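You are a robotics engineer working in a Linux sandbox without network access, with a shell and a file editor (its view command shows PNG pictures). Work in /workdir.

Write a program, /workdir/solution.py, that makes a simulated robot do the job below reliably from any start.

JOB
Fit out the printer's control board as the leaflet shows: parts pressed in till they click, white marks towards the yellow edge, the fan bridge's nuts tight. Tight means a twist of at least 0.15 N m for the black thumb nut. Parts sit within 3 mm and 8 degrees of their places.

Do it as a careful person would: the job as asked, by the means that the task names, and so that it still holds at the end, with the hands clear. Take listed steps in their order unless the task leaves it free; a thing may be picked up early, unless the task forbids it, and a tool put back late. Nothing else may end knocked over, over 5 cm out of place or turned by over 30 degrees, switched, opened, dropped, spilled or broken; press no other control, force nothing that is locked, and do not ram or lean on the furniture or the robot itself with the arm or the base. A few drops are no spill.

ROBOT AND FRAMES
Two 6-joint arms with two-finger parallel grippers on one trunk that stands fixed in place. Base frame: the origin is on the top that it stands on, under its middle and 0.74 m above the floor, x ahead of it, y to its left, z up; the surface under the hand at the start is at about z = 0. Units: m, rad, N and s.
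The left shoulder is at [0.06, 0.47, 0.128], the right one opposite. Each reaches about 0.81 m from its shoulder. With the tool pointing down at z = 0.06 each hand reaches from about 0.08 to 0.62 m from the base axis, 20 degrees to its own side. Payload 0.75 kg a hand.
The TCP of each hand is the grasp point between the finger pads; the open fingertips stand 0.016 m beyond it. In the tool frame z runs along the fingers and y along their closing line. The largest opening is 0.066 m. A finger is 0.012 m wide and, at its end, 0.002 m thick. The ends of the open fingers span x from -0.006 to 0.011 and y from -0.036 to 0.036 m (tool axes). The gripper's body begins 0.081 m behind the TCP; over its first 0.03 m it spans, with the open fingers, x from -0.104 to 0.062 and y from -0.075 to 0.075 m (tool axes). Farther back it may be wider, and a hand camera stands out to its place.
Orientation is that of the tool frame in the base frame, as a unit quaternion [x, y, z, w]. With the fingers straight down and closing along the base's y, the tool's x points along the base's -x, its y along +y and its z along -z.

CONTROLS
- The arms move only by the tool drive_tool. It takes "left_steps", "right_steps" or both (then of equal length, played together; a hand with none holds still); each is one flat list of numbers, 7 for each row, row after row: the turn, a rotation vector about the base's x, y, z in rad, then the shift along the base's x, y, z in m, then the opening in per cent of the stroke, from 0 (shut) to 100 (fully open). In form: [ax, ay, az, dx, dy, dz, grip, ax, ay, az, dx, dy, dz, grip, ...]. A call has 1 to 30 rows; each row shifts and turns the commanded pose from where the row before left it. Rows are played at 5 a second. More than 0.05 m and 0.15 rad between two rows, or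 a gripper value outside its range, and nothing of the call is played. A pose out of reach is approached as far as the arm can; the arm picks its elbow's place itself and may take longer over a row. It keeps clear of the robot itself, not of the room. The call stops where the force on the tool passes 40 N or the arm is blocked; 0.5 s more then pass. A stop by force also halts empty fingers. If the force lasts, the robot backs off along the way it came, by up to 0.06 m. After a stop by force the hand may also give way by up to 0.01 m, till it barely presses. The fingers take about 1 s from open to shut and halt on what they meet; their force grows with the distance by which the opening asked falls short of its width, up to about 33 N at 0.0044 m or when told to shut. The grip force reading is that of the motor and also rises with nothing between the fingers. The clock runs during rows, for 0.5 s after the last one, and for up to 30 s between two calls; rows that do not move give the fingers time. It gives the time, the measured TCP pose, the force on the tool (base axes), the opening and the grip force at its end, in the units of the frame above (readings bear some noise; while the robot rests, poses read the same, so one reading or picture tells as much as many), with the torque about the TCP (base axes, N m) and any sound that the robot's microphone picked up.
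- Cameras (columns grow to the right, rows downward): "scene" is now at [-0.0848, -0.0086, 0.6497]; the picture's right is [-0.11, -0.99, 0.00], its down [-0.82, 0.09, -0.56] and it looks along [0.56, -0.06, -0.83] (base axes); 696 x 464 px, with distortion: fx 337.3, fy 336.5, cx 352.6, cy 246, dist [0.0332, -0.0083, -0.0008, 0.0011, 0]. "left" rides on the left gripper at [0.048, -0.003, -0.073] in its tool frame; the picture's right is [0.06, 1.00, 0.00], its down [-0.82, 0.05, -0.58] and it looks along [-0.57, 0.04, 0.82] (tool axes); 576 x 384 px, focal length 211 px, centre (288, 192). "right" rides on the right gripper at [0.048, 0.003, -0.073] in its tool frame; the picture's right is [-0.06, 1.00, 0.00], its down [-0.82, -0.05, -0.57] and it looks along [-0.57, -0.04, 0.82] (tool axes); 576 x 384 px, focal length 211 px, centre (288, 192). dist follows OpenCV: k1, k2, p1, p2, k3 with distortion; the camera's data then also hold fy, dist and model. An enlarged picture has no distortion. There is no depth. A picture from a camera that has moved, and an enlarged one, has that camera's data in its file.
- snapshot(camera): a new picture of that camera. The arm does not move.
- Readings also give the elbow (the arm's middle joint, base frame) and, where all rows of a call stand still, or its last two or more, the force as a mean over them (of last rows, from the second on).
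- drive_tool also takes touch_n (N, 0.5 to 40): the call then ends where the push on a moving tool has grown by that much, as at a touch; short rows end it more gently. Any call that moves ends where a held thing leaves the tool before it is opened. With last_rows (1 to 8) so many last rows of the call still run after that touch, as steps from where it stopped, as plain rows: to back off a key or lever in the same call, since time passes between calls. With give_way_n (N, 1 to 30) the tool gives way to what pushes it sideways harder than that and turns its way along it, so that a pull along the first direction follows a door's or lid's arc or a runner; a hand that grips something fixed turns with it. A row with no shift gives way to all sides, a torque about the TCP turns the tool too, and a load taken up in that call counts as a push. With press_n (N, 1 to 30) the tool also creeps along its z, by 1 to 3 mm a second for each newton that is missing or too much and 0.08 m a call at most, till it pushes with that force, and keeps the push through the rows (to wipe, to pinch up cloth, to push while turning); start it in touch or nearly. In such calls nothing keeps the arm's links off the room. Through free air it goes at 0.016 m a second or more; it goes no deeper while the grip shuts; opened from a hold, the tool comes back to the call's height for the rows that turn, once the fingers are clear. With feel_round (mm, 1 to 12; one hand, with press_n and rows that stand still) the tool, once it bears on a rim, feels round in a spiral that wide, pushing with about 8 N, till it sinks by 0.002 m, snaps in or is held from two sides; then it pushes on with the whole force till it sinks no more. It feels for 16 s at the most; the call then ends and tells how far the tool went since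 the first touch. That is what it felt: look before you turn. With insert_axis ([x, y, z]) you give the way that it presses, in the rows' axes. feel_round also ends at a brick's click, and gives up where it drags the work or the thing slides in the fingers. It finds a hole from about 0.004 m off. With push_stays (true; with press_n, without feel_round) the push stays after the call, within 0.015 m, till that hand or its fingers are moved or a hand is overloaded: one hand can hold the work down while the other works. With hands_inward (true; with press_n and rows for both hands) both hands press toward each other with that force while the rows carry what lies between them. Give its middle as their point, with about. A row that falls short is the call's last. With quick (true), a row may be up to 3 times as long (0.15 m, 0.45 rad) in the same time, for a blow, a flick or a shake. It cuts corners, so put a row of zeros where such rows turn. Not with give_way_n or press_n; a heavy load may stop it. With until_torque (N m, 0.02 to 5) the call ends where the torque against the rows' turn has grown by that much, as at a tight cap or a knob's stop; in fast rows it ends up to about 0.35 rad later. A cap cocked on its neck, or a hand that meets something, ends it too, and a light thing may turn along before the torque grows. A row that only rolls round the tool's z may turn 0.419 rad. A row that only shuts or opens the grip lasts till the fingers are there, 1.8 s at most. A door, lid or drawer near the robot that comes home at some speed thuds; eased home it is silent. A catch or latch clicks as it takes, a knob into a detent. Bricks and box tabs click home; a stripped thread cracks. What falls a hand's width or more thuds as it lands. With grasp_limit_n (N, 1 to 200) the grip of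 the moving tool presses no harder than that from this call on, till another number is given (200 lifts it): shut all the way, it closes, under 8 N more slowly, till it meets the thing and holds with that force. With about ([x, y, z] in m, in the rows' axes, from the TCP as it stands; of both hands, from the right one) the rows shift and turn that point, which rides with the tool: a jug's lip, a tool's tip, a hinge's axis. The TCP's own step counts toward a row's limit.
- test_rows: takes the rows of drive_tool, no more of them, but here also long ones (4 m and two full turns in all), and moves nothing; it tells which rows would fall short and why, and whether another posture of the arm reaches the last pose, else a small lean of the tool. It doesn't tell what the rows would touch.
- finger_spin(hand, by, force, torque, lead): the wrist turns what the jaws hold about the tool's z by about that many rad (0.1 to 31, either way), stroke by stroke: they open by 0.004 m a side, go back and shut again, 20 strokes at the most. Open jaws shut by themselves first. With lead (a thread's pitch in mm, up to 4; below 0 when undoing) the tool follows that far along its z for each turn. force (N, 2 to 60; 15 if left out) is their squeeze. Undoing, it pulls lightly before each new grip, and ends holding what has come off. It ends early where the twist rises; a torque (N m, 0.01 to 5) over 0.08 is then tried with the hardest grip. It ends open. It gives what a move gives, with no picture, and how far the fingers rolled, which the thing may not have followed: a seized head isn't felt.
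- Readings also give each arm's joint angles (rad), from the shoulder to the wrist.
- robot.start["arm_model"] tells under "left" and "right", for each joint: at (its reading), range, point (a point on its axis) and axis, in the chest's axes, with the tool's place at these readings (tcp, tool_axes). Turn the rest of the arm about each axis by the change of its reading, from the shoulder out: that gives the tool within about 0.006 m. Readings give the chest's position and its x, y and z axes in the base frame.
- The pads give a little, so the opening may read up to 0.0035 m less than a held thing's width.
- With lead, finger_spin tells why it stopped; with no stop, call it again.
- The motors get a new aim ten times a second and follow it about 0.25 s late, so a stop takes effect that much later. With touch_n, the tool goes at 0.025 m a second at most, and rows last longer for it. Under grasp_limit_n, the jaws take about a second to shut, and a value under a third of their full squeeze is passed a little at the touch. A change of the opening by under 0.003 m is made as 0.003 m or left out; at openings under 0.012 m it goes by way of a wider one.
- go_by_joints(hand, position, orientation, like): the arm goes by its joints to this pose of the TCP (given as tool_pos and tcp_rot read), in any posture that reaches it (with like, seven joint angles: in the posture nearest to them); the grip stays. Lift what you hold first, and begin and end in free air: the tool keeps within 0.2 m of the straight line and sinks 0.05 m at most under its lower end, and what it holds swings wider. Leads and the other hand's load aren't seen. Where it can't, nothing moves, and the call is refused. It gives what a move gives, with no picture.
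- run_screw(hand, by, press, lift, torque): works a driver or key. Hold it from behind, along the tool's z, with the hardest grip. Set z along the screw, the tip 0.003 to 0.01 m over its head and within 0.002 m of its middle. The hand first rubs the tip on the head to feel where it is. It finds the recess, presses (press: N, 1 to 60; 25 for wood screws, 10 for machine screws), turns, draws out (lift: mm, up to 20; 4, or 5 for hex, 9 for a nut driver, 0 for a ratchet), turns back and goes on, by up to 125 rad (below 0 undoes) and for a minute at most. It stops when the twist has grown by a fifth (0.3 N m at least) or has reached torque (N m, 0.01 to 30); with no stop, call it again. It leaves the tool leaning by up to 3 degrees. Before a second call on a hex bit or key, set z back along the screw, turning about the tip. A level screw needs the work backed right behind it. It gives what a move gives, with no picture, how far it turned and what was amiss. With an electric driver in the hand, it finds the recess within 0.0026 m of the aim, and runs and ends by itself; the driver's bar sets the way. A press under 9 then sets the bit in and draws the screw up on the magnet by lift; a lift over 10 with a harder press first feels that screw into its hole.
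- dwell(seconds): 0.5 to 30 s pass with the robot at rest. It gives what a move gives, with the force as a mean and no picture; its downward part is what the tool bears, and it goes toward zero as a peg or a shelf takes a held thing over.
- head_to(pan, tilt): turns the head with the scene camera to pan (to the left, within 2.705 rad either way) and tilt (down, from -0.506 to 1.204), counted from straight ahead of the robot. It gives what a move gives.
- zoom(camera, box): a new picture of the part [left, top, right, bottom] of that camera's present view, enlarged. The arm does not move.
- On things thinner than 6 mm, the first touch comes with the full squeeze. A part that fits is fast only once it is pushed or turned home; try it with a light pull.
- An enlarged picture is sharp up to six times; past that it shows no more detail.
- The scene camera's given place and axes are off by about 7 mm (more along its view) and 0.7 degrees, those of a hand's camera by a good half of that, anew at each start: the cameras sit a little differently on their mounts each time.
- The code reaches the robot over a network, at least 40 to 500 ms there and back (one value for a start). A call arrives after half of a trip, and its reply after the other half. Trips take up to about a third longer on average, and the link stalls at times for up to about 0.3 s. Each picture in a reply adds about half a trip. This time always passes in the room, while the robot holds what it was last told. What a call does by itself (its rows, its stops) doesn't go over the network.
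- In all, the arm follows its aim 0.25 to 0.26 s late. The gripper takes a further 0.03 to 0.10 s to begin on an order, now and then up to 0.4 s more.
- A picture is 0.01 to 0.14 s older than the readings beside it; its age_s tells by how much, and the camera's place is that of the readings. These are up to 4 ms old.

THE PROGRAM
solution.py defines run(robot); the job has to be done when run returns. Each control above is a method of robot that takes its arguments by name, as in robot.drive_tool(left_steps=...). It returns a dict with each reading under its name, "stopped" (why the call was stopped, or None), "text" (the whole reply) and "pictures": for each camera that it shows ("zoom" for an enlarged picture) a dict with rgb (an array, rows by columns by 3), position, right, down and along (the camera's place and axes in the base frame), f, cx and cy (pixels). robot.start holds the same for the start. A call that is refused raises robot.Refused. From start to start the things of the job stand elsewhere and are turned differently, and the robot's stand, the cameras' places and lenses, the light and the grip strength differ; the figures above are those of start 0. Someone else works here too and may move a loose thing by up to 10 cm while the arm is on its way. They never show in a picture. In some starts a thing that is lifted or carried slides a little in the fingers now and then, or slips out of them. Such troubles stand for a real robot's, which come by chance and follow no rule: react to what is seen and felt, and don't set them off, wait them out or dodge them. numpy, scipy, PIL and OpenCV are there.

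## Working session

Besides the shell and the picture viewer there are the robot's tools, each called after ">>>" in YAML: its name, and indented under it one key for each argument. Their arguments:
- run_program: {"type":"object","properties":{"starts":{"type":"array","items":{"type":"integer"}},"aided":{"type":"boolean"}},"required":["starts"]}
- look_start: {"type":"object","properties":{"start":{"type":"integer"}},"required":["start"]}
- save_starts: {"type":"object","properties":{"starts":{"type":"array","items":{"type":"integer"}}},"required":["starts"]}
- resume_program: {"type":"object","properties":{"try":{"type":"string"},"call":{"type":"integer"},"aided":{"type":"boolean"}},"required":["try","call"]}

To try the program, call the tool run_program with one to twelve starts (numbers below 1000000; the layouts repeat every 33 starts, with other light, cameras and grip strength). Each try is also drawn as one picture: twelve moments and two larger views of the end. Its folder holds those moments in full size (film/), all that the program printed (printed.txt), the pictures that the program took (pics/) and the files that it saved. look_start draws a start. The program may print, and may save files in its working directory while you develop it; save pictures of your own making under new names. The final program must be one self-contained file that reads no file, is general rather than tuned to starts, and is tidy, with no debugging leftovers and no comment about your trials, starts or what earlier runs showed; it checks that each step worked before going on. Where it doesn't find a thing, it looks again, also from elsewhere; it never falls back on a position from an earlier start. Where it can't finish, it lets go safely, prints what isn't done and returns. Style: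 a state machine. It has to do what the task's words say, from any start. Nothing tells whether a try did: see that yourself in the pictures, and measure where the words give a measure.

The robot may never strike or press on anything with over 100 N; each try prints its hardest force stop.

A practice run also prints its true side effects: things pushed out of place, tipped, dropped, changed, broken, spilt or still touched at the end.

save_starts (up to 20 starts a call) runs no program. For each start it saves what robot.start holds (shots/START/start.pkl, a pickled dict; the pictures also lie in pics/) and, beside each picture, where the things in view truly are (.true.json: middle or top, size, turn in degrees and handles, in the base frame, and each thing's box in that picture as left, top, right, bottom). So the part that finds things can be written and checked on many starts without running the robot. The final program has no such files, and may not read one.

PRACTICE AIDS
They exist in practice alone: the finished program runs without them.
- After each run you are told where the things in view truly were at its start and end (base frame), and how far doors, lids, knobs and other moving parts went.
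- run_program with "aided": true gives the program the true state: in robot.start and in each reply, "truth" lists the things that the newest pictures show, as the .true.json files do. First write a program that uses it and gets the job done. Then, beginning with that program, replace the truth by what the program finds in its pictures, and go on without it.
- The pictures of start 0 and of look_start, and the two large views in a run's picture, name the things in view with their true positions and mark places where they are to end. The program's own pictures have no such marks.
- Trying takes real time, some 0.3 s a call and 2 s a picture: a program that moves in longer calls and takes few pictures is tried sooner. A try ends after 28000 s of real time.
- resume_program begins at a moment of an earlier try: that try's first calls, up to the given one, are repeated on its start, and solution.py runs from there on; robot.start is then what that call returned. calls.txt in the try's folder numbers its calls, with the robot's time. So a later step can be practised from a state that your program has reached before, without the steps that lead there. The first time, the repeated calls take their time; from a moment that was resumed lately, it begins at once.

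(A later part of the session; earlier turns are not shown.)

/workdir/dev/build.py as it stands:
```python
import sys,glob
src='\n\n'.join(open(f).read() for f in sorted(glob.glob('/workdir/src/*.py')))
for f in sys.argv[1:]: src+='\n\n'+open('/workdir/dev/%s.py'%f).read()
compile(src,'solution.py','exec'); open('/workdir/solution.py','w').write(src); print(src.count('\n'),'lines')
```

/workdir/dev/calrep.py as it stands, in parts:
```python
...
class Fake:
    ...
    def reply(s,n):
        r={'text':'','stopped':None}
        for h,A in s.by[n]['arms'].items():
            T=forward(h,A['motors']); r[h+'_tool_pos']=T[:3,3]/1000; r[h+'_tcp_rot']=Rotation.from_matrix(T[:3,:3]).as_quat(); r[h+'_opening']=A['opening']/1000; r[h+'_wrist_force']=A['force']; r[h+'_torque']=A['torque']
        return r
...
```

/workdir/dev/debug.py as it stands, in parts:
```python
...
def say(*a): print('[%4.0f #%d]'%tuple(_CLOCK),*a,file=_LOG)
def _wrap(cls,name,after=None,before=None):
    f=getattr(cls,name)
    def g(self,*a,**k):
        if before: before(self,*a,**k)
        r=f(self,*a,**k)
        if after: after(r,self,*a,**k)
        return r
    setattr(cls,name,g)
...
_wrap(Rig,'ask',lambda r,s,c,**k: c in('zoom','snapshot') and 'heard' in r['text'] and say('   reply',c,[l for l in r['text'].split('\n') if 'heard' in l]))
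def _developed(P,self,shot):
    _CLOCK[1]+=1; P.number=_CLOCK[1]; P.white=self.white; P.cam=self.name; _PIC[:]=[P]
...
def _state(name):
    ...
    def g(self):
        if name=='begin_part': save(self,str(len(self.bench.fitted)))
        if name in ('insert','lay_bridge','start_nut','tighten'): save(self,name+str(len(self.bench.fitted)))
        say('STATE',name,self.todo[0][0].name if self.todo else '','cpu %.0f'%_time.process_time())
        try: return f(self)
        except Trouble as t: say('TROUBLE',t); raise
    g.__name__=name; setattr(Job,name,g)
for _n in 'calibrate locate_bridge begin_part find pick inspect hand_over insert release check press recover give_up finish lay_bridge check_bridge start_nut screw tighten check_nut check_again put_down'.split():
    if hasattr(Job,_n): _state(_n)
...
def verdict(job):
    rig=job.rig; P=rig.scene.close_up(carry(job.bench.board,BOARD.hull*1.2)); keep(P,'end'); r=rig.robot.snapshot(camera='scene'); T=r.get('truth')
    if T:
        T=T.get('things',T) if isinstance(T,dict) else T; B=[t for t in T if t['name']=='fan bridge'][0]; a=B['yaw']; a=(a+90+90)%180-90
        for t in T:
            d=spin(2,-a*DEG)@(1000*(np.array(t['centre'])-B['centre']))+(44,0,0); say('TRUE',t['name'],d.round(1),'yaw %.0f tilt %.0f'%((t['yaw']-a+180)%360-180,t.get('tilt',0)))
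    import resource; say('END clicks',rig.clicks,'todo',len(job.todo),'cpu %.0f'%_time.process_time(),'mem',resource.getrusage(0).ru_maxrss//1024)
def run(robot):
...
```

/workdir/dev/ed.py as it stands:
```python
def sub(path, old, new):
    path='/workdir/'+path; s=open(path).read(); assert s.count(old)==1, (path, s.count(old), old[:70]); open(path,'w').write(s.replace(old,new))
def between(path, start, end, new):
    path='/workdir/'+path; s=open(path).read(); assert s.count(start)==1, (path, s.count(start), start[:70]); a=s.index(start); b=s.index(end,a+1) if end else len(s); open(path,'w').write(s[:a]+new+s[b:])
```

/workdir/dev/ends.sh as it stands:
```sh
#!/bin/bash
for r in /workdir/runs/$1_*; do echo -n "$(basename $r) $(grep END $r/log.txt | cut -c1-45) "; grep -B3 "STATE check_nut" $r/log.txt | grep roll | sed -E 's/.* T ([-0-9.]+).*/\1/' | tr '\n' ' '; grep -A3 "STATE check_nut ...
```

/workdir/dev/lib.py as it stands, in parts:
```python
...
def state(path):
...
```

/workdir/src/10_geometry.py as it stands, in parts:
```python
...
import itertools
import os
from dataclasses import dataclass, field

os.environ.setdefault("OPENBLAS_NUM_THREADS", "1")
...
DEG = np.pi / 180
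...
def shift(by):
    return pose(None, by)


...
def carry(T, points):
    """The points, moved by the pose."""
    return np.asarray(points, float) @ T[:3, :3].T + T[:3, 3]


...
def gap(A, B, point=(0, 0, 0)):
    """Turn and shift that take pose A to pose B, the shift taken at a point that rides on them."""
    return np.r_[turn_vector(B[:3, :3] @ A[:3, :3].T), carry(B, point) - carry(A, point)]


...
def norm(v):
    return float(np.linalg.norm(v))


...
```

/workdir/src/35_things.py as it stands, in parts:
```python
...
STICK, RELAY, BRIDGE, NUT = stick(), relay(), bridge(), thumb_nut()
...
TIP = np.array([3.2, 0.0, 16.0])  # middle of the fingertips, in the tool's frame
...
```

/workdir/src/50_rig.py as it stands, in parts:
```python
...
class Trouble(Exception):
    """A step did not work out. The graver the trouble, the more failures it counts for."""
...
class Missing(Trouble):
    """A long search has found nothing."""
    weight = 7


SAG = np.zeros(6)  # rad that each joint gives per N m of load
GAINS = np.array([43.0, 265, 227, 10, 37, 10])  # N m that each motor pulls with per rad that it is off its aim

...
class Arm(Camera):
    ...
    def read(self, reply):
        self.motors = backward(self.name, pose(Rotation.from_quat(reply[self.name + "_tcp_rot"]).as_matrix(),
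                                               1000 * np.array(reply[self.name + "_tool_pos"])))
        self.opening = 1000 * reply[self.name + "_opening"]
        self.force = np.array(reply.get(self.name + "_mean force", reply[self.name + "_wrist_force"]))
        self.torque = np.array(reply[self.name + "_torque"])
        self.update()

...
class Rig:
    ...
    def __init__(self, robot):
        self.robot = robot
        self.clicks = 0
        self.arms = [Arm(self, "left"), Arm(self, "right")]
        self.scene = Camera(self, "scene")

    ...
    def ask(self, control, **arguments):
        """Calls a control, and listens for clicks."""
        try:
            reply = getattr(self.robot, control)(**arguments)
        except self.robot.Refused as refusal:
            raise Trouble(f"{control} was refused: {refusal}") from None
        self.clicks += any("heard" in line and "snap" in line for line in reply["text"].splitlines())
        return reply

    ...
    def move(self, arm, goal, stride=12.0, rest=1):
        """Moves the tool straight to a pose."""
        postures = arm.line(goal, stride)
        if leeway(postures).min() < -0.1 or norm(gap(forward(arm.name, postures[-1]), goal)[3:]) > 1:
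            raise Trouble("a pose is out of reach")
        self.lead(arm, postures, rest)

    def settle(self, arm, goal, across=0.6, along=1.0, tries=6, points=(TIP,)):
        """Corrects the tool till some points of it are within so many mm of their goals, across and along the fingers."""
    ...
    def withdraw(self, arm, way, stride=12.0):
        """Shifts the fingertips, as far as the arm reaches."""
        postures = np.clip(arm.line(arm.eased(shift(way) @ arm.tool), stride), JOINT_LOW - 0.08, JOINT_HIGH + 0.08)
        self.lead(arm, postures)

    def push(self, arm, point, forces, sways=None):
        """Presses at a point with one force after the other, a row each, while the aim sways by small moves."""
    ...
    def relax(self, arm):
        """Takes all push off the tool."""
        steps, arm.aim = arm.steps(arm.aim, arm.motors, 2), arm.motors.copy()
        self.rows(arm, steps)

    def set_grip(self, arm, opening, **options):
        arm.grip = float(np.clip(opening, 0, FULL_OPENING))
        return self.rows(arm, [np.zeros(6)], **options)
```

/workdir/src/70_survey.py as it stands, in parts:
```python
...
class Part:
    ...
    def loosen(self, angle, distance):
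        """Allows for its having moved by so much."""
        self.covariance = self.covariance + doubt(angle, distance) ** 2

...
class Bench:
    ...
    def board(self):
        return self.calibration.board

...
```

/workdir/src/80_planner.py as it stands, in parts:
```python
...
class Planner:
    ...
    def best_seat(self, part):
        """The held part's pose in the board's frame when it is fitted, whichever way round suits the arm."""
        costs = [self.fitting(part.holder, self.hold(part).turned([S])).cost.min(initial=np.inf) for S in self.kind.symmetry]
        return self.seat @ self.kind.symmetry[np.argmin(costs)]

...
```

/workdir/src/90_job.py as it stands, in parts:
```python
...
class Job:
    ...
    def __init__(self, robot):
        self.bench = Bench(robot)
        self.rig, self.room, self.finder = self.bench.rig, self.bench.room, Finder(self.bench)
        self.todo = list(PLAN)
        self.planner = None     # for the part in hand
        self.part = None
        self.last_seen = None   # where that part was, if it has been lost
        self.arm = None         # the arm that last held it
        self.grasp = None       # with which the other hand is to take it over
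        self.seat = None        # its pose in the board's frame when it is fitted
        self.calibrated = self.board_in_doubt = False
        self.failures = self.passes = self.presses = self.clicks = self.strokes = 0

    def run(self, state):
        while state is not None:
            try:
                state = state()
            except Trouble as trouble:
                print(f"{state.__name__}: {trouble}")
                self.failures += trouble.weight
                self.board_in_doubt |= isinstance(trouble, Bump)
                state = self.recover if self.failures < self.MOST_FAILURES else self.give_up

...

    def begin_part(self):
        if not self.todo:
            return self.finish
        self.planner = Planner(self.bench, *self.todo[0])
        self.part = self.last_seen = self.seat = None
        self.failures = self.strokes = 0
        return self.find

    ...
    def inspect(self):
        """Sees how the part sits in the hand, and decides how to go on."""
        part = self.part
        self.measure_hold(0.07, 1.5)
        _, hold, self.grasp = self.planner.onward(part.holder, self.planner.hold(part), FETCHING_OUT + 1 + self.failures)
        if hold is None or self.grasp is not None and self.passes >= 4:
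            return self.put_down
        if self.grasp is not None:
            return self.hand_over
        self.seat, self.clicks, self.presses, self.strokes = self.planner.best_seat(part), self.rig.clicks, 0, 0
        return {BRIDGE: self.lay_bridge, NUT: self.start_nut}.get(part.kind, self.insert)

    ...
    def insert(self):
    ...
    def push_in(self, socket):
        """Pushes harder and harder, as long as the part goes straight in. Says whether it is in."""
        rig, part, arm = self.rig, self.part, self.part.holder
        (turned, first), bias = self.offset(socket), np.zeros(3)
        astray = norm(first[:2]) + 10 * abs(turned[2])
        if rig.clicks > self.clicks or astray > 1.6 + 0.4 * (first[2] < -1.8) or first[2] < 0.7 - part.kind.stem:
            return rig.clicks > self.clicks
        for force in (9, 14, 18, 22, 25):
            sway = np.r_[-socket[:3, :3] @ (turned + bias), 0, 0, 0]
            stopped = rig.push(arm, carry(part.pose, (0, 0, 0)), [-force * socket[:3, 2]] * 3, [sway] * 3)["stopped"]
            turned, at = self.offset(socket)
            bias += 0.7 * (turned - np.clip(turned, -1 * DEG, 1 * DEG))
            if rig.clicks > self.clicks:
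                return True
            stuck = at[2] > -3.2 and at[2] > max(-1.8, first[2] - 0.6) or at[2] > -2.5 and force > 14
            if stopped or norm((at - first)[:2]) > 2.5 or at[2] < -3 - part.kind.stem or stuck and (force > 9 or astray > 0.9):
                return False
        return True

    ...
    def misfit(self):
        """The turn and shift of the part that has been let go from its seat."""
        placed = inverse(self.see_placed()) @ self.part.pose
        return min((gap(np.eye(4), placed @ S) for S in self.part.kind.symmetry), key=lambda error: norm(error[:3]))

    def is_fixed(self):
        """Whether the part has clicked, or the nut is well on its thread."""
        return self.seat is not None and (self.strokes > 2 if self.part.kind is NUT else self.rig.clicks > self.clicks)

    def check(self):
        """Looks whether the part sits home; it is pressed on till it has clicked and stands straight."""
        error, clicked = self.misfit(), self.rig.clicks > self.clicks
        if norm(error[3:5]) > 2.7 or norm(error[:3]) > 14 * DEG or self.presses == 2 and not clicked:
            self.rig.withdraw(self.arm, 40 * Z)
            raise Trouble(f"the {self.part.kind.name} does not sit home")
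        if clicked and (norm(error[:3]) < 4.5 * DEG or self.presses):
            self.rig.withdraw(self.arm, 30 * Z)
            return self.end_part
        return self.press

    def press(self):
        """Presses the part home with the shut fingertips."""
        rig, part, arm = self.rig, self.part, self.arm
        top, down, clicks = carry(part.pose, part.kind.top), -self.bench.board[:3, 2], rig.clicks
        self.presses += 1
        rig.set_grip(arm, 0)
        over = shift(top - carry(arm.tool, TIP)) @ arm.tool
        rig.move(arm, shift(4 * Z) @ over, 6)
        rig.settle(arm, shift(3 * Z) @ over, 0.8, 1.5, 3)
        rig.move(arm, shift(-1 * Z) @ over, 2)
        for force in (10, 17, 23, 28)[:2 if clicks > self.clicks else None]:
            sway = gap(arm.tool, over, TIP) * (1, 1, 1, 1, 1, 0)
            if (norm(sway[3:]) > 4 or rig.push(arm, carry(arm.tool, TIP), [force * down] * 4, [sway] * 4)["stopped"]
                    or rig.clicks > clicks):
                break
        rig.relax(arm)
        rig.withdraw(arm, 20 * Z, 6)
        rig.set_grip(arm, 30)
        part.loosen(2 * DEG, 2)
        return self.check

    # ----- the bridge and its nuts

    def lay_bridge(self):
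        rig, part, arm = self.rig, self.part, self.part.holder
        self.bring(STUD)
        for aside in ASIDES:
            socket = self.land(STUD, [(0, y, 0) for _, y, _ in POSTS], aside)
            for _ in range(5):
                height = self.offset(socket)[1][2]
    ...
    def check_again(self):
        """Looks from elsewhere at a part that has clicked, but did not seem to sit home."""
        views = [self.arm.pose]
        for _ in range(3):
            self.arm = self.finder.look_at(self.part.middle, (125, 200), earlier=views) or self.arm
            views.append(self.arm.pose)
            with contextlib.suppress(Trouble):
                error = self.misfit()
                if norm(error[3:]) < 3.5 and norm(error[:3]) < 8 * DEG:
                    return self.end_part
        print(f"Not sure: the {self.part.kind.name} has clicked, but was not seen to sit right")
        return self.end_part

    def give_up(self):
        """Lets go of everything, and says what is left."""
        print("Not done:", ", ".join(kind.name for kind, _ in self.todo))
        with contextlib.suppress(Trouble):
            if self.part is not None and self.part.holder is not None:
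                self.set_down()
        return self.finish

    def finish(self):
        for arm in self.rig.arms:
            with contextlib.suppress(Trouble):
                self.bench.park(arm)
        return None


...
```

```bash
cd /workdir && cat > /tmp/e.py <<'EOF'
exec(open('/workdir/dev/ed.py').read())
sub('src/10_geometry.py',"import os\n","import os\nimport re\n")
sub('src/50_rig.py','''        self.clicks = 0
''','''        self.latched = False    # whether the part in work has clicked home, and has not popped out since
        self.mishap = False     # whether some other part has popped out
''')
sub('src/50_rig.py','''        self.clicks += any("heard" in line and "snap" in line for line in reply["text"].splitlines())
''','''        for sound in re.findall("snap|pop", " ".join(re.findall("heard.*", reply["text"]))):
            self.mishap |= sound == "pop" and not self.latched
            self.latched = sound == "snap"
''')
sub('src/50_rig.py','''    weight = 7

''','''    weight = 7


FAULTS = (Trouble, ValueError, IndexError, cv2.error)  # the latter, where a picture or a search comes up empty
''')
J='src/90_job.py'
sub(J,'''        self.calibrated = self.board_in_doubt = False
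        self.failures = self.passes = self.presses = self.clicks = self.strokes = 0
''','''        self.calibrated = self.board_in_doubt = self.pressed = False
        self.failures = self.passes = self.strokes = 0
''')
sub(J,'''            except Trouble as trouble:
                print(f"{state.__name__}: {trouble}")
                self.failures += trouble.weight
''','''            except FAULTS as trouble:
                print(f"{state.__name__}: {trouble}")
                self.failures += getattr(trouble, "weight", 1)
''')
sub(J,'''    def begin_part(self):
        if not self.todo:
''','''    def begin_part(self):
        self.rig.latched = False
        if not self.todo:
''')
sub(J,'''        self.seat, self.clicks, self.presses, self.strokes = self.planner.best_seat(part), self.rig.clicks, 0, 0
''','''        self.seat, self.strokes = self.planner.best_seat(part), 0
        self.rig.latched = self.pressed = False
''')
sub(J,'''        if rig.clicks > self.clicks or astray > 1.6 + 0.4 * (first[2] < -1.8) or first[2] < 0.7 - part.kind.stem:
            return rig.clicks > self.clicks
''','''        if rig.latched or astray > 1.6 + 0.4 * (first[2] < -1.8) or first[2] < 0.7 - part.kind.stem:
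            return rig.latched
''')
sub(J,'''            if rig.clicks > self.clicks:
                return True
''','''            if rig.latched:
                return True
''')
sub(J,'''self.strokes > 2 if self.part.kind is NUT else self.rig.clicks > self.clicks)''','''self.strokes > 2 if self.part.kind is NUT else self.rig.latched)''')
between(J,'    def check(self):','    # ----- the bridge and its nuts','''    def check(self):
        """Looks whether the part sits home. One that stands straight in its socket, but has not clicked, is pressed on."""
        error = self.misfit()
        tilt, aside = norm(error[:3]), norm(error[3:5])
        if not self.rig.latched and not self.pressed and tilt < 4 * DEG and aside < 2.7:
            return self.press
        self.rig.withdraw(self.arm, 35 * Z)
        if not self.rig.latched or tilt > 7.5 * DEG or aside > 2.7:
            raise Trouble(f"the {self.part.kind.name} does not sit home")
        return self.end_part

    def press(self):
        """Presses the part home with the shut fingertips."""
        rig, part, arm = self.rig, self.part, self.arm
        top, down = carry(part.pose, part.kind.top), -self.bench.board[:3, 2]
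        self.pressed = True
        rig.withdraw(arm, max(0.0, top[2] + 10 - carry(arm.tool, TIP)[2]) * Z)
        rig.set_grip(arm, 0)
        if arm.opening < 1:
            over = shift(top - carry(arm.tool, TIP)) @ arm.tool
            rig.move(arm, shift(4 * Z) @ over, 6)
            rig.settle(arm, shift(3 * Z) @ over, 0.8, 1.5, 3)
            rig.move(arm, shift(-1 * Z) @ over, 2)
            for force in (10, 17, 23):
                sway = gap(arm.tool, over, TIP) * (1, 1, 1, 1, 1, 0)
                if norm(sway[3:]) > 4 or rig.push(arm, carry(arm.tool, TIP), [force * down] * 4, [sway] * 4)["stopped"] or rig.latched:
                    break
            rig.relax(arm)
            rig.withdraw(arm, 20 * Z, 6)
        rig.set_grip(arm, 30)
        part.loosen(2 * DEG, 2)
        return self.check

''')
sub(J,'''                if norm(error[3:]) < 3.5 and norm(error[:3]) < 8 * DEG:
                    return self.end_part
''','''                if norm(error[3:]) < 3.5 and norm(error[:3]) < 8 * DEG and self.is_fixed():
                    return self.end_part
            if not self.is_fixed():
                raise Trouble("a part has come out of its socket again")
''')
sub(J,'''        print("Not done:", ", ".join(kind.name for kind, _ in self.todo))
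        with contextlib.suppress(Trouble):
''','''        print("Not done:", ", ".join(kind.name for kind, _ in self.todo))
        with contextlib.suppress(*FAULTS):
''')
sub(J,'''    def finish(self):
        for arm in self.rig.arms:
            with contextlib.suppress(Trouble):
''','''    def finish(self):
        if self.rig.mishap:
            print("Not sure: a fitted part was heard to come unlatched")
        for arm in self.rig.arms:
            with contextlib.suppress(*FAULTS):
''')
D='dev/debug.py'
sub(D,"say('END clicks',rig.clicks,","say('END clicks',_SNAPS[0],")
sub(D,"def _developed(","_SNAPS=[0]; _wrap(Rig,'ask',lambda r,s,c,**k: _SNAPS.__setitem__(0,_SNAPS[0]+sum(l.count('snap')-l.count('pop') for l in re.findall('heard.*',r['text']))))\ndef _developed(")
sub(D,"        except Trouble as t: say('TROUBLE',t); raise\n","        except Trouble as t: say('TROUBLE',t); raise\n        except FAULTS: import traceback; say('TROUBLE FAULT',traceback.format_exc()); print('FAULT'); raise\n")
EOF
python3 /tmp/e.py && python3 dev/build.py debug && cd /tmp && python3 -c "
import sys; sys.path.insert(0,'/workdir'); import solution" && grep -n "clicks\|presses" /workdir/src/*.py; cd /workdir; python3 - <<'EOF'
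import pickle,glob
print(open('/workdir/runs/041_start71/calls.txt').read()[:1500])
EOF
```

```text
3192 lines
/workdir/src/35_things.py:27:    top: tuple = None   # where a fingertip presses it home
/workdir/src/50_rig.py:139:        """Calls a control, and listens for clicks."""
1 2.2 s drive_tool
2 6.0 s drive_tool
3 6.1 s snapshot
4 6.7 s zoom
5 7.0 s snapshot
6 10.2 s drive_tool
7 10.3 s snapshot
8 10.5 s zoom
9 15.4 s drive_tool
10 15.5 s zoom
11 20.3 s drive_tool
12 20.4 s zoom
13 24.0 s drive_tool
14 24.0 s zoom
15 27.8 s drive_tool
16 27.9 s zoom
17 31.5 s drive_tool
18 31.6 s zoom
19 37.7 s drive_tool
20 38.7 s drive_tool
21 38.8 s zoom
22 40.4 s drive_tool
23 40.4 s zoom
24 44.4 s drive_tool
25 44.5 s snapshot
26 44.6 s zoom
27 49.1 s drive_tool
28 49.1 s zoom
29 55.9 s drive_tool
30 56.0 s zoom
31 60.2 s drive_tool
32 60.3 s zoom
33 62.1 s drive_tool
34 62.2 s zoom
35 65.5 s drive_tool
36 65.6 s zoom
37 71.1 s drive_tool
38 71.9 s drive_tool
39 72.0 s zoom
40 73.4 s drive_tool
41 73.5 s zoom
42 73.7 s zoom
43 74.0 s zoom
44 74.3 s zoom
45 74.7 s zoom
46 75.0 s zoom
47 75.3 s zoom
48 75.7 s zoom
49 76.0 s zoom
50 78.6 s drive_tool
51 78.7 s zoom
52 81.5 s drive_tool
53 85.1 s drive_tool
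54 85.2 s zoom
55 85.4 s zoom
56 90.0 s drive_tool
57 90.1 s zoom
58 90.2 s zoom
59 96.4 s drive_tool
60 99.0 s drive_tool
61 99.1 s zoom
62 99.3 s zoom
63 104.6 s drive_tool
64 106.2 s drive_tool
65 106.3 s zoom
66 107.4 s drive_tool
67 108.4 s drive_tool
68 109.8 s drive_tool
69 110.8 s drive_tool
70 112.7 s drive_tool
71 112.8 s zoom
72 117.4 s drive_tool
73 121.4 s drive_tool
74 122.8 s drive_tool
75 122.9 s zoom
76 123.1 s zoom
77 124.2 s drive_tool
78 125.8 s drive_tool
79 126.8 s drive_tool
80 127.8 s drive_tool
81 130.1 s drive_tool
82 130.2 s zoom
83
```

```bash
cd /workdir && dev/ends.sh 041; dev/ends.sh 040; grep -n "STATE tighten" -A22 runs/041_start68/log.txt | tail -26 | sed -E 's/ +/ /g' | cut -c1-150
```

```text
041_start67 [2421 #1411] END clicks 17 todo 0 cpu 96 mem  0.34 0.38 0.27 0.33  nut -0.54;  nut 0.57; 
041_start68 [2043 #1361] END clicks 17 todo 0 cpu 85 mem  0.32 0.34 0.19 0.23  nut -1.38;  nut 1.97; 
041_start69 [2268 #1276] END clicks 17 todo 0 cpu 88 mem  0.28 0.33 0.27 0.31  nut 0.08;  nut 1.41; 
041_start70 [2390 #1549] END clicks 17 todo 0 cpu 96 mem  0.29 0.30 0.27 0.25  nut 1.61;  nut 2.17; 
041_start71 [2184 #1428] END clicks 17 todo 0 cpu 98 mem  0.31 0.33 0.32 0.31  nut 1.8;  nut 1.4; 
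041_start72 [2770 #1439] END clicks 17 todo 0 cpu 93 mem  0.26 0.32 0.30 0.30  nut 1.27;  nut 1.54; 
041_start73 [1854 #1179] END clicks 17 todo 0 cpu 73 mem  0.28 0.28 0.26 0.30  nut 0.33;  nut 1.73; 
041_start74 [2081 #1335] END clicks 17 todo 0 cpu 89 mem  0.30 0.32 0.28 0.31  nut 1.62;  nut 1.26; 
040_start52 [2160 #1345] END clicks 17 todo 0 cpu 89 mem  0.31 0.33 0.27 0.32  nut -0.23;  nut 1.28; 
040_start58 [2216 #1285] END clicks 17 todo 0 cpu 87 mem  0.33 0.30 0.32 0.40  nut 1.08;  nut 1.2; 
040_start59 [1994 #1309] END clicks 17 todo 0 cpu 95 mem  0.31 0.37 0.26 0.33  nut -1.1;  nut 2.29; 
040_start61 [2114 #1246] END clicks 17 todo 0 cpu 85 mem  0.28 0.28 0.29 0.27  nut 1.64;  nut 1.35; 
040_start62 [3019 #1549] END clicks 17 todo 0 cpu 110 mem 0.29 0.33 0.29 0.28  nut 1.27;  nut 0.95; 
040_start63 [1818 #1171] END clicks 17 todo 0 cpu 83 mem  0.37 0.45 0.29 0.27  nut 1.32;  nut 1.72; 
040_start64 [2346 #1480] END clicks 17 todo 0 cpu 117 mem 0.27 0.27 0.31 0.35  nut -0.23;  nut 1.83; 
040_start65 [1952 #1257] END clicks 17 todo 0 cpu 79 mem  0.30 0.32 0.28 0.32  nut -0.36;  nut -0.13; 
1083-[1836 #1221] afloat -0.1 -> -0.0
1084-[1838 #1222] settled True [ 0.19 0.03 0.03 0.33 0.69 -0.75]
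--
1178:[2027 #1346] STATE tighten thumb nut cpu 84
1179-[2028 #1347] roll 0.05 True q6 -0.74 T 0.20 F [-1.2 -0.6 -0.2] tcp [367.83 100.76 119.63] lean 1.4 elbow 1.29
1180-[2028 #1348] roll 0.05 True q6 -0.68 T 0.22 F [-2. 2.3 1.3] tcp [367.83 100.86 119.63] lean 1.4 elbow 1.29
1181-[2029 #1349] roll 0.05 True q6 -0.64 T 0.25 F [-3.5 2.9 -0.1] tcp [367.83 100.86 119.63] lean 1.3 elbow 1.29
1182-[2030 #1350] roll 0.05 True q6 -0.59 T 0.27 F [-0.4 0.9 -0.5] tcp [367.93 100.86 119.63] lean 1.4 elbow 1.29
1183-[2031 #1351] roll 0.05 True q6 -0.54 T 0.23 F [-2. 2.2 0.3] tcp [368.03 100.95 119.63] lean 1.5 elbow 1.29
1184-[2032 #1352] roll 0.05 True q6 -0.49 T 0.21 F [-2.5 2.7 0.1] tcp [368.13 100.95 119.63] lean 1.5 elbow 1.29
1185-[2033 #1353] roll 0.05 True q6 -0.43 T 0.19 F [-3. 3.3 -0.3] tcp [367.93 101.05 119.64] lean 1.5 elbow 1.29
1186-[2033 #1354] roll 0.05 True q6 -0.38 T 0.23 F [-2.2 0.8 0.4] tcp [368.03 101.15 119.64] lean 1.5 elbow 1.29
1187-[2035 #1356] grip left 39.4 -> 39.2
1188-[2037 #1357] STATE check_nut thumb nut cpu 84
1189-[2037 #1358] watch left thumb nut OK e 0.65 c 0.99 seen 195 sure inf turned 13.5 side 0.9 depth 0.4 (raw +0.3 0.4deg) sd 0.9
1190-[2037 #1358] placed e 0.74 [ -0.64 0.86 -165.12] [-0.24 0.01 1.97] board [329.05 2.99]
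1191-[2039 #1359] saved 20
1192-[2039 #1359] STATE begin_part cpu 85
1193-[2039 #1359] STATE finish cpu 85
1194-[2043 #1361] TRUE fan bridge [44. 0. 0.] yaw -90 tilt 0
1195-[2043 #1361] TRUE blue driver module [ 44.6 31. -27. ] yaw -89 tilt 1
1196-[2043 #1361] TRUE blue driver module [ 44.3 63.1 -27. ] yaw -90 tilt 1
1197-[2043 #1361] TRUE gold driver module [ 44.3 -32.1 -27. ] yaw -90 tilt 0
1198-[2043 #1361] TRUE gold driver module [ 45. -0.1 -27. ] yaw -89 tilt 1
1199-[2043 #1361] TRUE red driver module [ 44.6 -64.1 -27. ] yaw -90 tilt 1
1200-[2043 #1361] TRUE processor module [ 0.4 47.3 -31. ] yaw -90 tilt 1
```

```bash
cd /workdir && cp -r src bak/src_042 && free -m && df -h /workdir | tail -1
```

```text
               total        used        free      shared  buff/cache   available
Mem:            3984         417        3413          13         430        3567
Swap:              0           0           0
/dev/vda        252G  9.9G   72G  13% /
```

>>> run_program:
  starts: [75,79,81,82,83,84,85,86]
  aided: true

```text
start 75: the program ran to its end; ended at 2209 s after 1349 calls; force stops 1, the hardest at 46 N; side effects: none; picture: runs/042_start75/film.png
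truly, at the start (base frame, m): fan bridge middle [0.435, 0.245, 0.016], turned -90.0 degrees; blue driver module middle [0.36, 0.33, 0.02], turned -90.0 degrees; blue driver module middle [0.358, 0.236, 0.016], turned -6.0 degrees; gold driver module middle [0.426, 0.386, 0.012], turned 6.0 degrees; gold driver module middle [0.326, 0.194, 0.016], turned 126.0 degrees; red driver module middle [0.345, 0.138, 0.016], turned -22.0 degrees; processor module middle [0.3, 0.305, 0.015], turned -90.0 degrees; wireless module middle [0.5, 0.253, 0.012], turned -176.0 degrees; plug-in relay middle [0.271, 0.392, 0.011], turned 87.0 degrees; plug-in relay middle [0.118, 0.146, 0.008], turned -33.0 degrees; red fuse middle [0.321, -0.41, 0.003], turned -15.0 degrees; blue fuse middle [0.225, -0.323, 0.011], turned -115.0 degrees; yellow fuse middle [0.102, -0.302, 0.003], turned -47.0 degrees; green terminal block middle [0.136, -0.142, 0.007], turned 162.0 degrees; green terminal block middle [0.31, -0.459, 0.007], turned -64.0 degrees; orange terminal block middle [0.342, -0.171, 0.015], turned -110.0 degrees
truly, at the end (base frame, m): fan bridge middle [0.377, -0.001, 0.103], turned 90.0 degrees; blue driver module middle [0.376, 0.031, 0.076], turned -89.0 degrees; blue driver module middle [0.376, 0.063, 0.076], turned -89.0 degrees; gold driver module middle [0.377, -0.034, 0.077], turned -89.0 degrees; gold driver module middle [0.377, -0.001, 0.076], turned -89.0 degrees; red driver module middle [0.378, -0.065, 0.076], turned -89.0 degrees; processor module middle [0.332, 0.047, 0.071], turned -89.0 degrees; wireless module middle [0.333, -0.005, 0.071], turned -89.0 degrees; plug-in relay middle [0.333, -0.046, 0.08], turned 91.0 degrees; plug-in relay middle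 [0.334, -0.083, 0.08], turned -89.0 degrees; red fuse middle [0.287, 0.087, 0.074], turned -89.0 degrees; blue fuse middle [0.288, 0.065, 0.074], turned -90.0 degrees; yellow fuse middle [0.288, 0.043, 0.074], turned -90.0 degrees; green terminal block middle [0.289, 0.013, 0.075], turned -89.0 degrees; green terminal block middle [0.289, -0.016, 0.075], turned -89.0 degrees; orange terminal block middle [0.291, -0.087, 0.075], turned -89.0 degrees
calibrate: the views of the right camera do not agree
pick: the yellow fuse was missed
put_down: the thumb nut had to be set down

start 79: the program ran to its end; ended at 2183 s after 1366 calls; force stops 0; side effects: none; picture: runs/042_start79/film.png
truly, at the start (base frame, m): fan bridge middle [0.435, 0.245, 0.016], turned -90.0 degrees; blue driver module middle [0.342, 0.356, 0.016], turned 39.0 degrees; blue driver module middle [0.384, 0.381, 0.008], turned -170.0 degrees; gold driver module middle [0.432, 0.379, 0.011], turned 90.0 degrees; gold driver module middle [0.519, 0.287, 0.011], turned 58.0 degrees; red driver module middle [0.349, 0.187, 0.016], turned -163.0 degrees; processor module middle [0.372, 0.263, 0.015], turned -155.0 degrees; wireless module middle [0.3, 0.225, 0.015], turned -90.0 degrees; plug-in relay middle [0.345, 0.475, 0.008], turned -88.0 degrees; plug-in relay middle [0.223, 0.173, 0.016], turned -173.0 degrees; red fuse middle [0.28, -0.282, 0.011], turned 109.0 degrees; blue fuse middle [0.282, -0.441, 0.003], turned 99.0 degrees; yellow fuse middle [0.35, -0.348, 0.011], turned -114.0 degrees; green terminal block middle [0.328, -0.154, 0.015], turned -3.0 degrees; green terminal block middle [0.362, -0.396, 0.007], turned 0.0 degrees; orange terminal block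 middle [0.177, -0.258, 0.012], turned -100.0 degrees
truly, at the end (base frame, m): fan bridge middle [0.375, 0.002, 0.103], turned -89.0 degrees; blue driver module middle [0.375, 0.065, 0.076], turned -90.0 degrees; blue driver module middle [0.375, 0.033, 0.076], turned -89.0 degrees; gold driver module middle [0.375, 0.001, 0.076], turned -89.0 degrees; gold driver module middle [0.375, -0.031, 0.076], turned -90.0 degrees; red driver module middle [0.375, -0.063, 0.076], turned -90.0 degrees; processor module middle [0.331, 0.048, 0.071], turned -90.0 degrees; wireless module middle [0.331, -0.002, 0.071], turned -89.0 degrees; plug-in relay middle [0.331, -0.081, 0.08], turned -90.0 degrees; plug-in relay middle [0.331, -0.043, 0.08], turned 90.0 degrees; red fuse middle [0.286, 0.09, 0.074], turned 90.0 degrees; blue fuse middle [0.286, 0.068, 0.074], turned 91.0 degrees; yellow fuse middle [0.286, 0.046, 0.074], turned -90.0 degrees; green terminal block middle [0.287, 0.016, 0.075], turned -90.0 degrees; green terminal block middle [0.287, -0.013, 0.075], turned -90.0 degrees; orange terminal block middle [0.287, -0.047, 0.075], turned -90.0 degrees
put_down: the blue driver had to be set down
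hand_over: stopped in row 30 (left hand): the held thing left the tool; the commanded pose is now the measured one
inspect: the relay has slipped out
pick: the relay is not where it was
pick: the orange terminal block is not as it was
pick: the orange terminal block is not as it was
hand_over: stopped in row 4 (left hand): the held thing left the tool; the commanded pose is now the measured one
inspect: the orange terminal block has slipped out
put_down: stopped in row 18 (right hand): the held thing left the tool; the commanded pose is now the measured one
inspect: the thumb nut has slipped out

start 81: the program ran to its end; ended at 2126 s after 1252 calls; force stops 0; side effects: none; picture: runs/042_start81/film.png
truly, at the start (base frame, m): fan bridge middle [0.458, 0.308, 0.016], turned -95.0 degrees; blue driver module middle [0.391, 0.369, 0.016], turned 18.0 degrees; blue driver module middle [0.362, 0.306, 0.016], turned 162.0 degrees; gold driver module middle [0.298, 0.254, 0.016], turned -79.0 degrees; gold driver module middle [0.371, 0.226, 0.016], turned -15.0 degrees; red driver module middle [0.312, 0.179, 0.016], turned 13.0 degrees; processor module middle [0.3, 0.305, 0.015], turned -90.0 degrees; wireless module middle [0.318, 0.367, 0.015], turned 61.0 degrees; plug-in relay middle [0.223, 0.352, 0.016], turned -67.0 degrees; plug-in relay middle [0.144, 0.157, 0.008], turned 138.0 degrees; red fuse middle [0.342, -0.327, 0.011], turned -117.0 degrees; blue fuse middle [0.054, -0.135, 0.003], turned 24.0 degrees; yellow fuse middle [0.334, -0.382, 0.003], turned -5.0 degrees; green terminal block middle [0.107, -0.167, 0.007], turned 47.0 degrees; green terminal block middle [0.161, -0.234, 0.007], turned -168.0 degrees;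 orange terminal block middle [0.315, -0.233, 0.015], turned 110.0 degrees
truly, at the end (base frame, m): fan bridge middle [0.377, 0.001, 0.103], turned 91.0 degrees; blue driver module middle [0.376, 0.065, 0.076], turned -89.0 degrees; blue driver module middle [0.377, 0.033, 0.076], turned -89.0 degrees; gold driver module middle [0.377, 0.001, 0.076], turned -89.0 degrees; gold driver module middle [0.378, -0.031, 0.076], turned -89.0 degrees; red driver module middle [0.378, -0.063, 0.076], turned -89.0 degrees; processor module middle [0.333, 0.049, 0.072], turned -89.0 degrees; wireless module middle [0.334, -0.002, 0.071], turned -89.0 degrees; plug-in relay middle [0.334, -0.043, 0.08], turned 91.0 degrees; plug-in relay middle [0.335, -0.08, 0.08], turned -89.0 degrees; red fuse middle [0.288, 0.09, 0.074], turned 90.0 degrees; blue fuse middle [0.288, 0.068, 0.074], turned -89.0 degrees; yellow fuse middle [0.289, 0.046, 0.074], turned -89.0 degrees; green terminal block middle [0.29, -0.013, 0.075], turned -89.0 degrees; green terminal block middle [0.289, 0.016, 0.075], turned -89.0 degrees; orange terminal block middle [0.291, -0.084, 0.075], turned -89.0 degrees
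pick: stopped in row 7 (left hand): the held thing left the tool; the commanded pose is now the measured one
inspect: the thumb nut has slipped out
put_down: the thumb nut had to be set down

start 82: the program ran to its end; ended at 2345 s after 1356 calls; force stops 0; side effects: none; picture: runs/042_start82/film.png
truly, at the start (base frame, m): fan bridge middle [0.435, 0.295, 0.016], turned -90.0 degrees; blue driver module middle [0.366, 0.241, 0.016], turned 170.0 degrees; blue driver module middle [0.324, 0.29, 0.016], turned 18.0 degrees; gold driver module middle [0.308, 0.417, 0.016], turned -4.0 degrees; gold driver module middle [0.326, 0.252, 0.016], turned 158.0 degrees; red driver module middle [0.353, 0.347, 0.016], turned -85.0 degrees; processor module middle [0.522, 0.375, 0.007], turned -80.0 degrees; wireless module middle [0.385, 0.416, 0.015], turned -69.0 degrees; plug-in relay middle [0.083, 0.337, 0.008], turned -109.0 degrees; plug-in relay middle [0.21, 0.308, 0.016], turned -43.0 degrees; red fuse middle [0.317, -0.076, 0.011], turned 172.0 degrees; blue fuse middle [0.342, -0.371, 0.003], turned 16.0 degrees; yellow fuse middle [0.147, -0.125, 0.003], turned -163.0 degrees; green terminal block middle [0.139, -0.191, 0.007], turned -147.0 degrees; green terminal block middle [0.37, -0.231, 0.015], turned -59.0 degrees; orange terminal block middle [0.284, -0.178, 0.015], turned 29.0 degrees
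truly, at the end (base frame, m): fan bridge middle [0.381, 0.051, 0.103], turned 90.0 degrees; blue driver module middle [0.38, 0.082, 0.076], turned -89.0 degrees; blue driver module middle [0.379, 0.114, 0.076], turned -89.0 degrees; gold driver module middle [0.38, 0.018, 0.076], turned -89.0 degrees; gold driver module middle [0.38, 0.05, 0.076], turned -89.0 degrees; red driver module middle [0.38, -0.014, 0.076], turned -89.0 degrees; processor module middle [0.336, 0.098, 0.071], turned -89.0 degrees; wireless module middle [0.336, 0.047, 0.071], turned -89.0 degrees; plug-in relay middle [0.337, -0.031, 0.08], turned 91.0 degrees; plug-in relay middle [0.336, 0.006, 0.08], turned -88.0 degrees; red fuse middle [0.291, 0.139, 0.074], turned 90.0 degrees; blue fuse middle [0.291, 0.117, 0.074], turned 91.0 degrees; yellow fuse middle [0.292, 0.095, 0.074], turned 90.0 degrees; green terminal block middle [0.292, 0.036, 0.075], turned -89.0 degrees; green terminal block middle [0.292, 0.065, 0.075], turned -90.0 degrees; orange terminal block middle [0.293, -0.035, 0.075], turned -90.0 degrees
pick: the processor is not as it was
put_down: the red fuse had to be set down

start 83: the program ran to its end; ended at 2631 s after 1520 calls; force stops 0; side effects: none; picture: runs/042_start83/film.png
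truly, at the start (base frame, m): fan bridge middle [0.435, 0.345, 0.016], turned -90.0 degrees; blue driver module middle [0.341, 0.491, 0.009], turned 83.0 degrees; blue driver module middle [0.506, 0.369, 0.012], turned 2.0 degrees; gold driver module middle [0.354, 0.293, 0.016], turned 31.0 degrees; gold driver module middle [0.335, 0.384, 0.016], turned 178.0 degrees; red driver module middle [0.334, 0.24, 0.016], turned 111.0 degrees; processor module middle [0.3, 0.405, 0.015], turned -90.0 degrees; wireless module middle [0.313, 0.318, 0.015], turned -70.0 degrees; plug-in relay middle [0.226, 0.503, 0.008], turned 120.0 degrees; plug-in relay middle [0.226, 0.263, 0.016], turned 172.0 degrees; red fuse middle [0.314, -0.026, 0.011], turned 63.0 degrees; blue fuse middle [0.154, -0.071, 0.003], turned -147.0 degrees; yellow fuse middle [0.116, -0.256, 0.003], turned -127.0 degrees; green terminal block middle [0.063, -0.154, 0.007], turned 1.0 degrees; green terminal block middle [0.215, -0.239, 0.015], turned 13.0 degrees; orange terminal block middle [0.309, -0.345, 0.007], turned 33.0 degrees
truly, at the end (base frame, m): fan bridge middle [0.377, 0.095, 0.104], turned -94.0 degrees; blue driver module middle [0.38, 0.158, 0.076], turned -94.0 degrees; blue driver module middle [0.378, 0.126, 0.076], turned -94.0 degrees; gold driver module middle [0.374, 0.062, 0.076], turned -94.0 degrees; gold driver module middle [0.376, 0.094, 0.076], turned -94.0 degrees; red driver module middle [0.371, 0.03, 0.076], turned -94.0 degrees; processor module middle [0.335, 0.145, 0.072], turned -94.0 degrees; wireless module middle [0.332, 0.094, 0.071], turned -94.0 degrees; plug-in relay middle [0.327, 0.016, 0.081], turned -94.0 degrees; plug-in relay middle [0.329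, 0.053, 0.08], turned -94.0 degrees; red fuse middle [0.295, 0.19, 0.074], turned -95.0 degrees; blue fuse middle [0.293, 0.168, 0.074], turned -94.0 degrees; yellow fuse middle [0.291, 0.146, 0.074], turned 87.0 degrees; green terminal block middle [0.287, 0.087, 0.075], turned -94.0 degrees; green terminal block middle [0.289, 0.116, 0.075], turned -94.0 degrees; orange terminal block middle [0.282, 0.016, 0.075], turned -94.0 degrees
pick: the blue driver is not as it was
pick: the blue driver is not as it was
pick: the blue driver was missed
put_down: the blue driver had to be set down
put_down: the red fuse had to be set down
pick: the blue fuse is not where it was
hand_over: stopped in row 13 (right hand): the held thing left the tool; the commanded pose is now the measured one
inspect: the orange terminal block has slipped out
put_down: the thumb nut had to be set down
screw: the fingers missed the nut
screw: the fingers missed the nut
screw: the fingers missed the nut
screw: the fingers missed the nut
screw: the fingers missed the nut
screw: the fingers missed the nut
screw: the fingers missed the nut
screw: the fingers missed the nut
screw: the fingers missed the nut
screw: the fingers missed the nut
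screw: the fingers missed the nut
screw: the fingers missed the nut
screw: the fingers missed the nut
screw: the fingers missed the nut
screw: the fingers missed the nut
screw: the fingers missed the nut
screw: the fingers missed the nut
screw: the fingers missed the nut
screw: the fingers missed the nut
Not done: thumb nut, thumb nut

start 84: the program ran to its end; ended at 2090 s after 1255 calls; force stops 0; side effects: none; picture: runs/042_start84/film.png
truly, at the start (base frame, m): fan bridge middle [0.435, 0.245, 0.016], turned -90.0 degrees; blue driver module middle [0.324, 0.298, 0.016], turned 73.0 degrees; blue driver module middle [0.293, 0.158, 0.016], turned -135.0 degrees; gold driver module middle [0.342, 0.251, 0.016], turned 66.0 degrees; gold driver module middle [0.509, 0.266, 0.011], turned -29.0 degrees; red driver module middle [0.376, 0.362, 0.016], turned -45.0 degrees; processor module middle [0.316, 0.353, 0.015], turned -88.0 degrees; wireless module middle [0.516, 0.224, 0.007], turned -110.0 degrees; plug-in relay middle [0.125, 0.328, 0.008], turned -9.0 degrees; plug-in relay middle [0.201, 0.194, 0.016], turned -177.0 degrees; red fuse middle [0.324, -0.169, 0.011], turned -179.0 degrees; blue fuse middle [0.167, -0.128, 0.003], turned -103.0 degrees; yellow fuse middle [0.212, -0.424, 0.003], turned -175.0 degrees; green terminal block middle [0.206, -0.194, 0.015], turned -126.0 degrees; green terminal block middle [0.203, -0.354, 0.015], turned 133.0 degrees; orange terminal block middle [0.092, -0.182, 0.007], turned -11.0 degrees
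truly, at the end (base frame, m): fan bridge middle [0.379, 0.001, 0.103], turned 90.0 degrees; blue driver module middle [0.38, 0.064, 0.076], turned -90.0 degrees; blue driver module middle [0.379, 0.032, 0.076], turned -90.0 degrees; gold driver module middle [0.379, -0.032, 0.076], turned -90.0 degrees; gold driver module middle [0.379, 0.0, 0.076], turned -90.0 degrees; red driver module middle [0.379, -0.064, 0.076], turned -90.0 degrees; processor module middle [0.336, 0.049, 0.071], turned -90.0 degrees; wireless module middle [0.336, -0.003, 0.071], turned -90.0 degrees; plug-in relay middle [0.335, -0.081, 0.08], turned 90.0 degrees; plug-in relay middle [0.335, -0.044, 0.08], turned -90.0 degrees; red fuse middle [0.292, 0.09, 0.074], turned -90.0 degrees; blue fuse middle [0.292, 0.068, 0.074], turned 90.0 degrees; yellow fuse middle [0.291, 0.046, 0.074], turned 89.0 degrees; green terminal block middle [0.292, -0.013, 0.075], turned -91.0 degrees; green terminal block middle [0.292, 0.016, 0.075], turned -90.0 degrees; orange terminal block middle [0.291, -0.084, 0.075], turned -91.0 degrees
put_down: the thumb nut had to be set down

start 85: the program ran to its end; ended at 2432 s after 1509 calls; force stops 1, the hardest at 40 N; side effects: none; picture: runs/042_start85/film.png
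truly, at the start (base frame, m): fan bridge middle [0.46, 0.231, 0.016], turned 103.0 degrees; blue driver module middle [0.387, 0.312, 0.016], turned 55.0 degrees; blue driver module middle [0.386, 0.19, 0.016], turned -55.0 degrees; gold driver module middle [0.337, 0.186, 0.016], turned -17.0 degrees; gold driver module middle [0.305, 0.228, 0.016], turned -140.0 degrees; red driver module middle [0.328, 0.082, 0.016], turned -7.0 degrees; processor module middle [0.341, 0.338, 0.009], turned -33.0 degrees; wireless module middle [0.353, 0.135, 0.015], turned 42.0 degrees; plug-in relay middle [0.26, 0.364, 0.008], turned 98.0 degrees; plug-in relay middle [0.19, 0.232, 0.015], turned -81.0 degrees; red fuse middle [0.305, -0.458, 0.003], turned -87.0 degrees; blue fuse middle [0.283, -0.423, 0.008], turned -90.0 degrees; yellow fuse middle [0.25, -0.322, 0.011], turned -61.0 degrees; green terminal block middle [0.201, -0.348, 0.015], turned -61.0 degrees; green terminal block middle [0.329, -0.349, 0.015], turned 50.0 degrees; orange terminal block middle [0.17, -0.25, 0.007], turned 105.0 degrees
truly, at the end (base frame, m): fan bridge middle [0.373, -0.041, 0.103], turned -87.0 degrees; blue driver module middle [0.37, 0.022, 0.076], turned -86.0 degrees; blue driver module middle [0.372, -0.01, 0.076], turned -87.0 degrees; gold driver module middle [0.375, -0.074, 0.076], turned -87.0 degrees; gold driver module middle [0.374, -0.042, 0.075], turned -87.0 degrees; red driver module middle [0.377, -0.106, 0.076], turned -87.0 degrees; processor module middle [0.327, 0.003, 0.071], turned -87.0 degrees; wireless module middle [0.33, -0.047, 0.071], turned -87.0 degrees; plug-in relay middle [0.332, -0.088, 0.08], turned 93.0 degrees; plug-in relay middle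 [0.334, -0.125, 0.08], turned 93.0 degrees; red fuse middle [0.281, 0.043, 0.074], turned -87.0 degrees; blue fuse middle [0.282, 0.021, 0.074], turned 93.0 degrees; yellow fuse middle [0.283, -0.001, 0.074], turned -88.0 degrees; green terminal block middle [0.287, -0.06, 0.075], turned -87.0 degrees; green terminal block middle [0.285, -0.031, 0.075], turned -88.0 degrees; orange terminal block middle [0.29, -0.131, 0.075], turned -86.0 degrees
pick: the processor is not as it was
pick: the processor is not where it was
insert: a pose is out of reach
insert: a pose is out of reach
put_down: the thumb nut had to be set down

start 86: the program ran to its end; ended at 2375 s after 1522 calls; force stops 0; side effects: none; picture: runs/042_start86/film.png
truly, at the start (base frame, m): fan bridge middle [0.435, 0.145, 0.016], turned -90.0 degrees; blue driver module middle [0.33, 0.283, 0.011], turned 74.0 degrees; blue driver module middle [0.36, 0.185, 0.02], turned -90.0 degrees; gold driver module middle [0.366, 0.031, 0.016], turned -97.0 degrees; gold driver module middle [0.33, 0.101, 0.016], turned 127.0 degrees; red driver module middle [0.493, 0.149, 0.012], turned -12.0 degrees; processor module middle [0.3, 0.205, 0.015], turned -90.0 degrees; wireless module middle [0.389, 0.131, 0.015], turned -92.0 degrees; plug-in relay middle [0.098, 0.304, 0.008], turned 47.0 degrees; plug-in relay middle [0.2, 0.176, 0.016], turned 135.0 degrees; red fuse middle [0.21, -0.284, 0.011], turned -86.0 degrees; blue fuse middle [0.366, -0.236, 0.011], turned 129.0 degrees; yellow fuse middle [0.262, -0.232, 0.011], turned -120.0 degrees; green terminal block middle [0.297, -0.468, 0.015], turned 87.0 degrees; green terminal block middle [0.194, -0.483, 0.007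], turned 2.0 degrees; orange terminal block middle [0.19, -0.4, 0.013], turned -56.0 degrees
truly, at the end (base frame, m): fan bridge middle [0.372, -0.093, 0.103], turned -86.0 degrees; blue driver module middle [0.368, -0.03, 0.076], turned -86.0 degrees; blue driver module middle [0.371, -0.061, 0.076], turned -86.0 degrees; gold driver module middle [0.375, -0.125, 0.075], turned -86.0 degrees; gold driver module middle [0.373, -0.093, 0.075], turned -86.0 degrees; red driver module middle [0.377, -0.157, 0.076], turned -86.0 degrees; processor module middle [0.326, -0.048, 0.071], turned -86.0 degrees; wireless module middle [0.329, -0.099, 0.071], turned -86.0 degrees; plug-in relay middle [0.334, -0.177, 0.08], turned -86.0 degrees; plug-in relay middle [0.332, -0.14, 0.08], turned 94.0 degrees; red fuse middle [0.279, -0.009, 0.074], turned 94.0 degrees; blue fuse middle [0.28, -0.031, 0.074], turned -86.0 degrees; yellow fuse middle [0.282, -0.053, 0.074], turned 95.0 degrees; green terminal block middle [0.284, -0.083, 0.075], turned -86.0 degrees; green terminal block middle [0.286, -0.112, 0.075], turned -86.0 degrees; orange terminal block middle [0.29, -0.183, 0.075], turned -86.0 degrees
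insert: a pose is out of reach
put_down: the blue driver had to be set down
pick: the wireless module is not where it was
check: the wireless module does not sit home
pick: the green terminal block was missed
pick: the green terminal block was missed
pick: the green terminal block was missed
```

```bash
cd /workdir; dev/ends.sh 042; grep -n "TROUBLE the fingers missed" runs/042_start83/log.txt | head -2; grep -n "STATE start_nut" runs/042_start83/log.txt
```

```text
042_start75 [2208 #1348] END clicks 17 todo 0 cpu 90 mem  0.32 0.31 0.27 0.29  nut 0.83;  nut 1.08; 
042_start79 [2183 #1365] END clicks 17 todo 0 cpu 84 mem  0.28 0.28 0.36 0.44  nut -0.82;  nut 1.14; 
042_start81 [2125 #1251] END clicks 17 todo 0 cpu 81 mem  0.29 0.33 0.21 0.20  nut 1.12;  nut 0.02; 
042_start82 [2344 #1355] END clicks 17 todo 0 cpu 78 mem  0.33 0.38 0.28 0.31  nut -0.08;  nut 1.12; 
042_start83 [2630 #1519] END clicks 17 todo 2 cpu 94 mem  
042_start84 [2089 #1254] END clicks 17 todo 0 cpu 76 mem  0.27 0.31 0.33 0.34  nut 2.16;  nut 0.73; 
042_start85 [2431 #1508] END clicks 17 todo 0 cpu 100 mem 0.29 0.35 0.27 0.27  nut 1.3;  nut 1.25; 
042_start86 [2374 #1521] END clicks 17 todo 0 cpu 84 mem  0.40 0.42 0.38 0.50  nut 1.3;  nut 0.02; 
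1148:[2298 #1267] TROUBLE the fingers missed the nut
1157:[2314 #1280] TROUBLE the fingers missed the nut
1026:[2077 #1117] STATE start_nut thumb nut cpu 77
```

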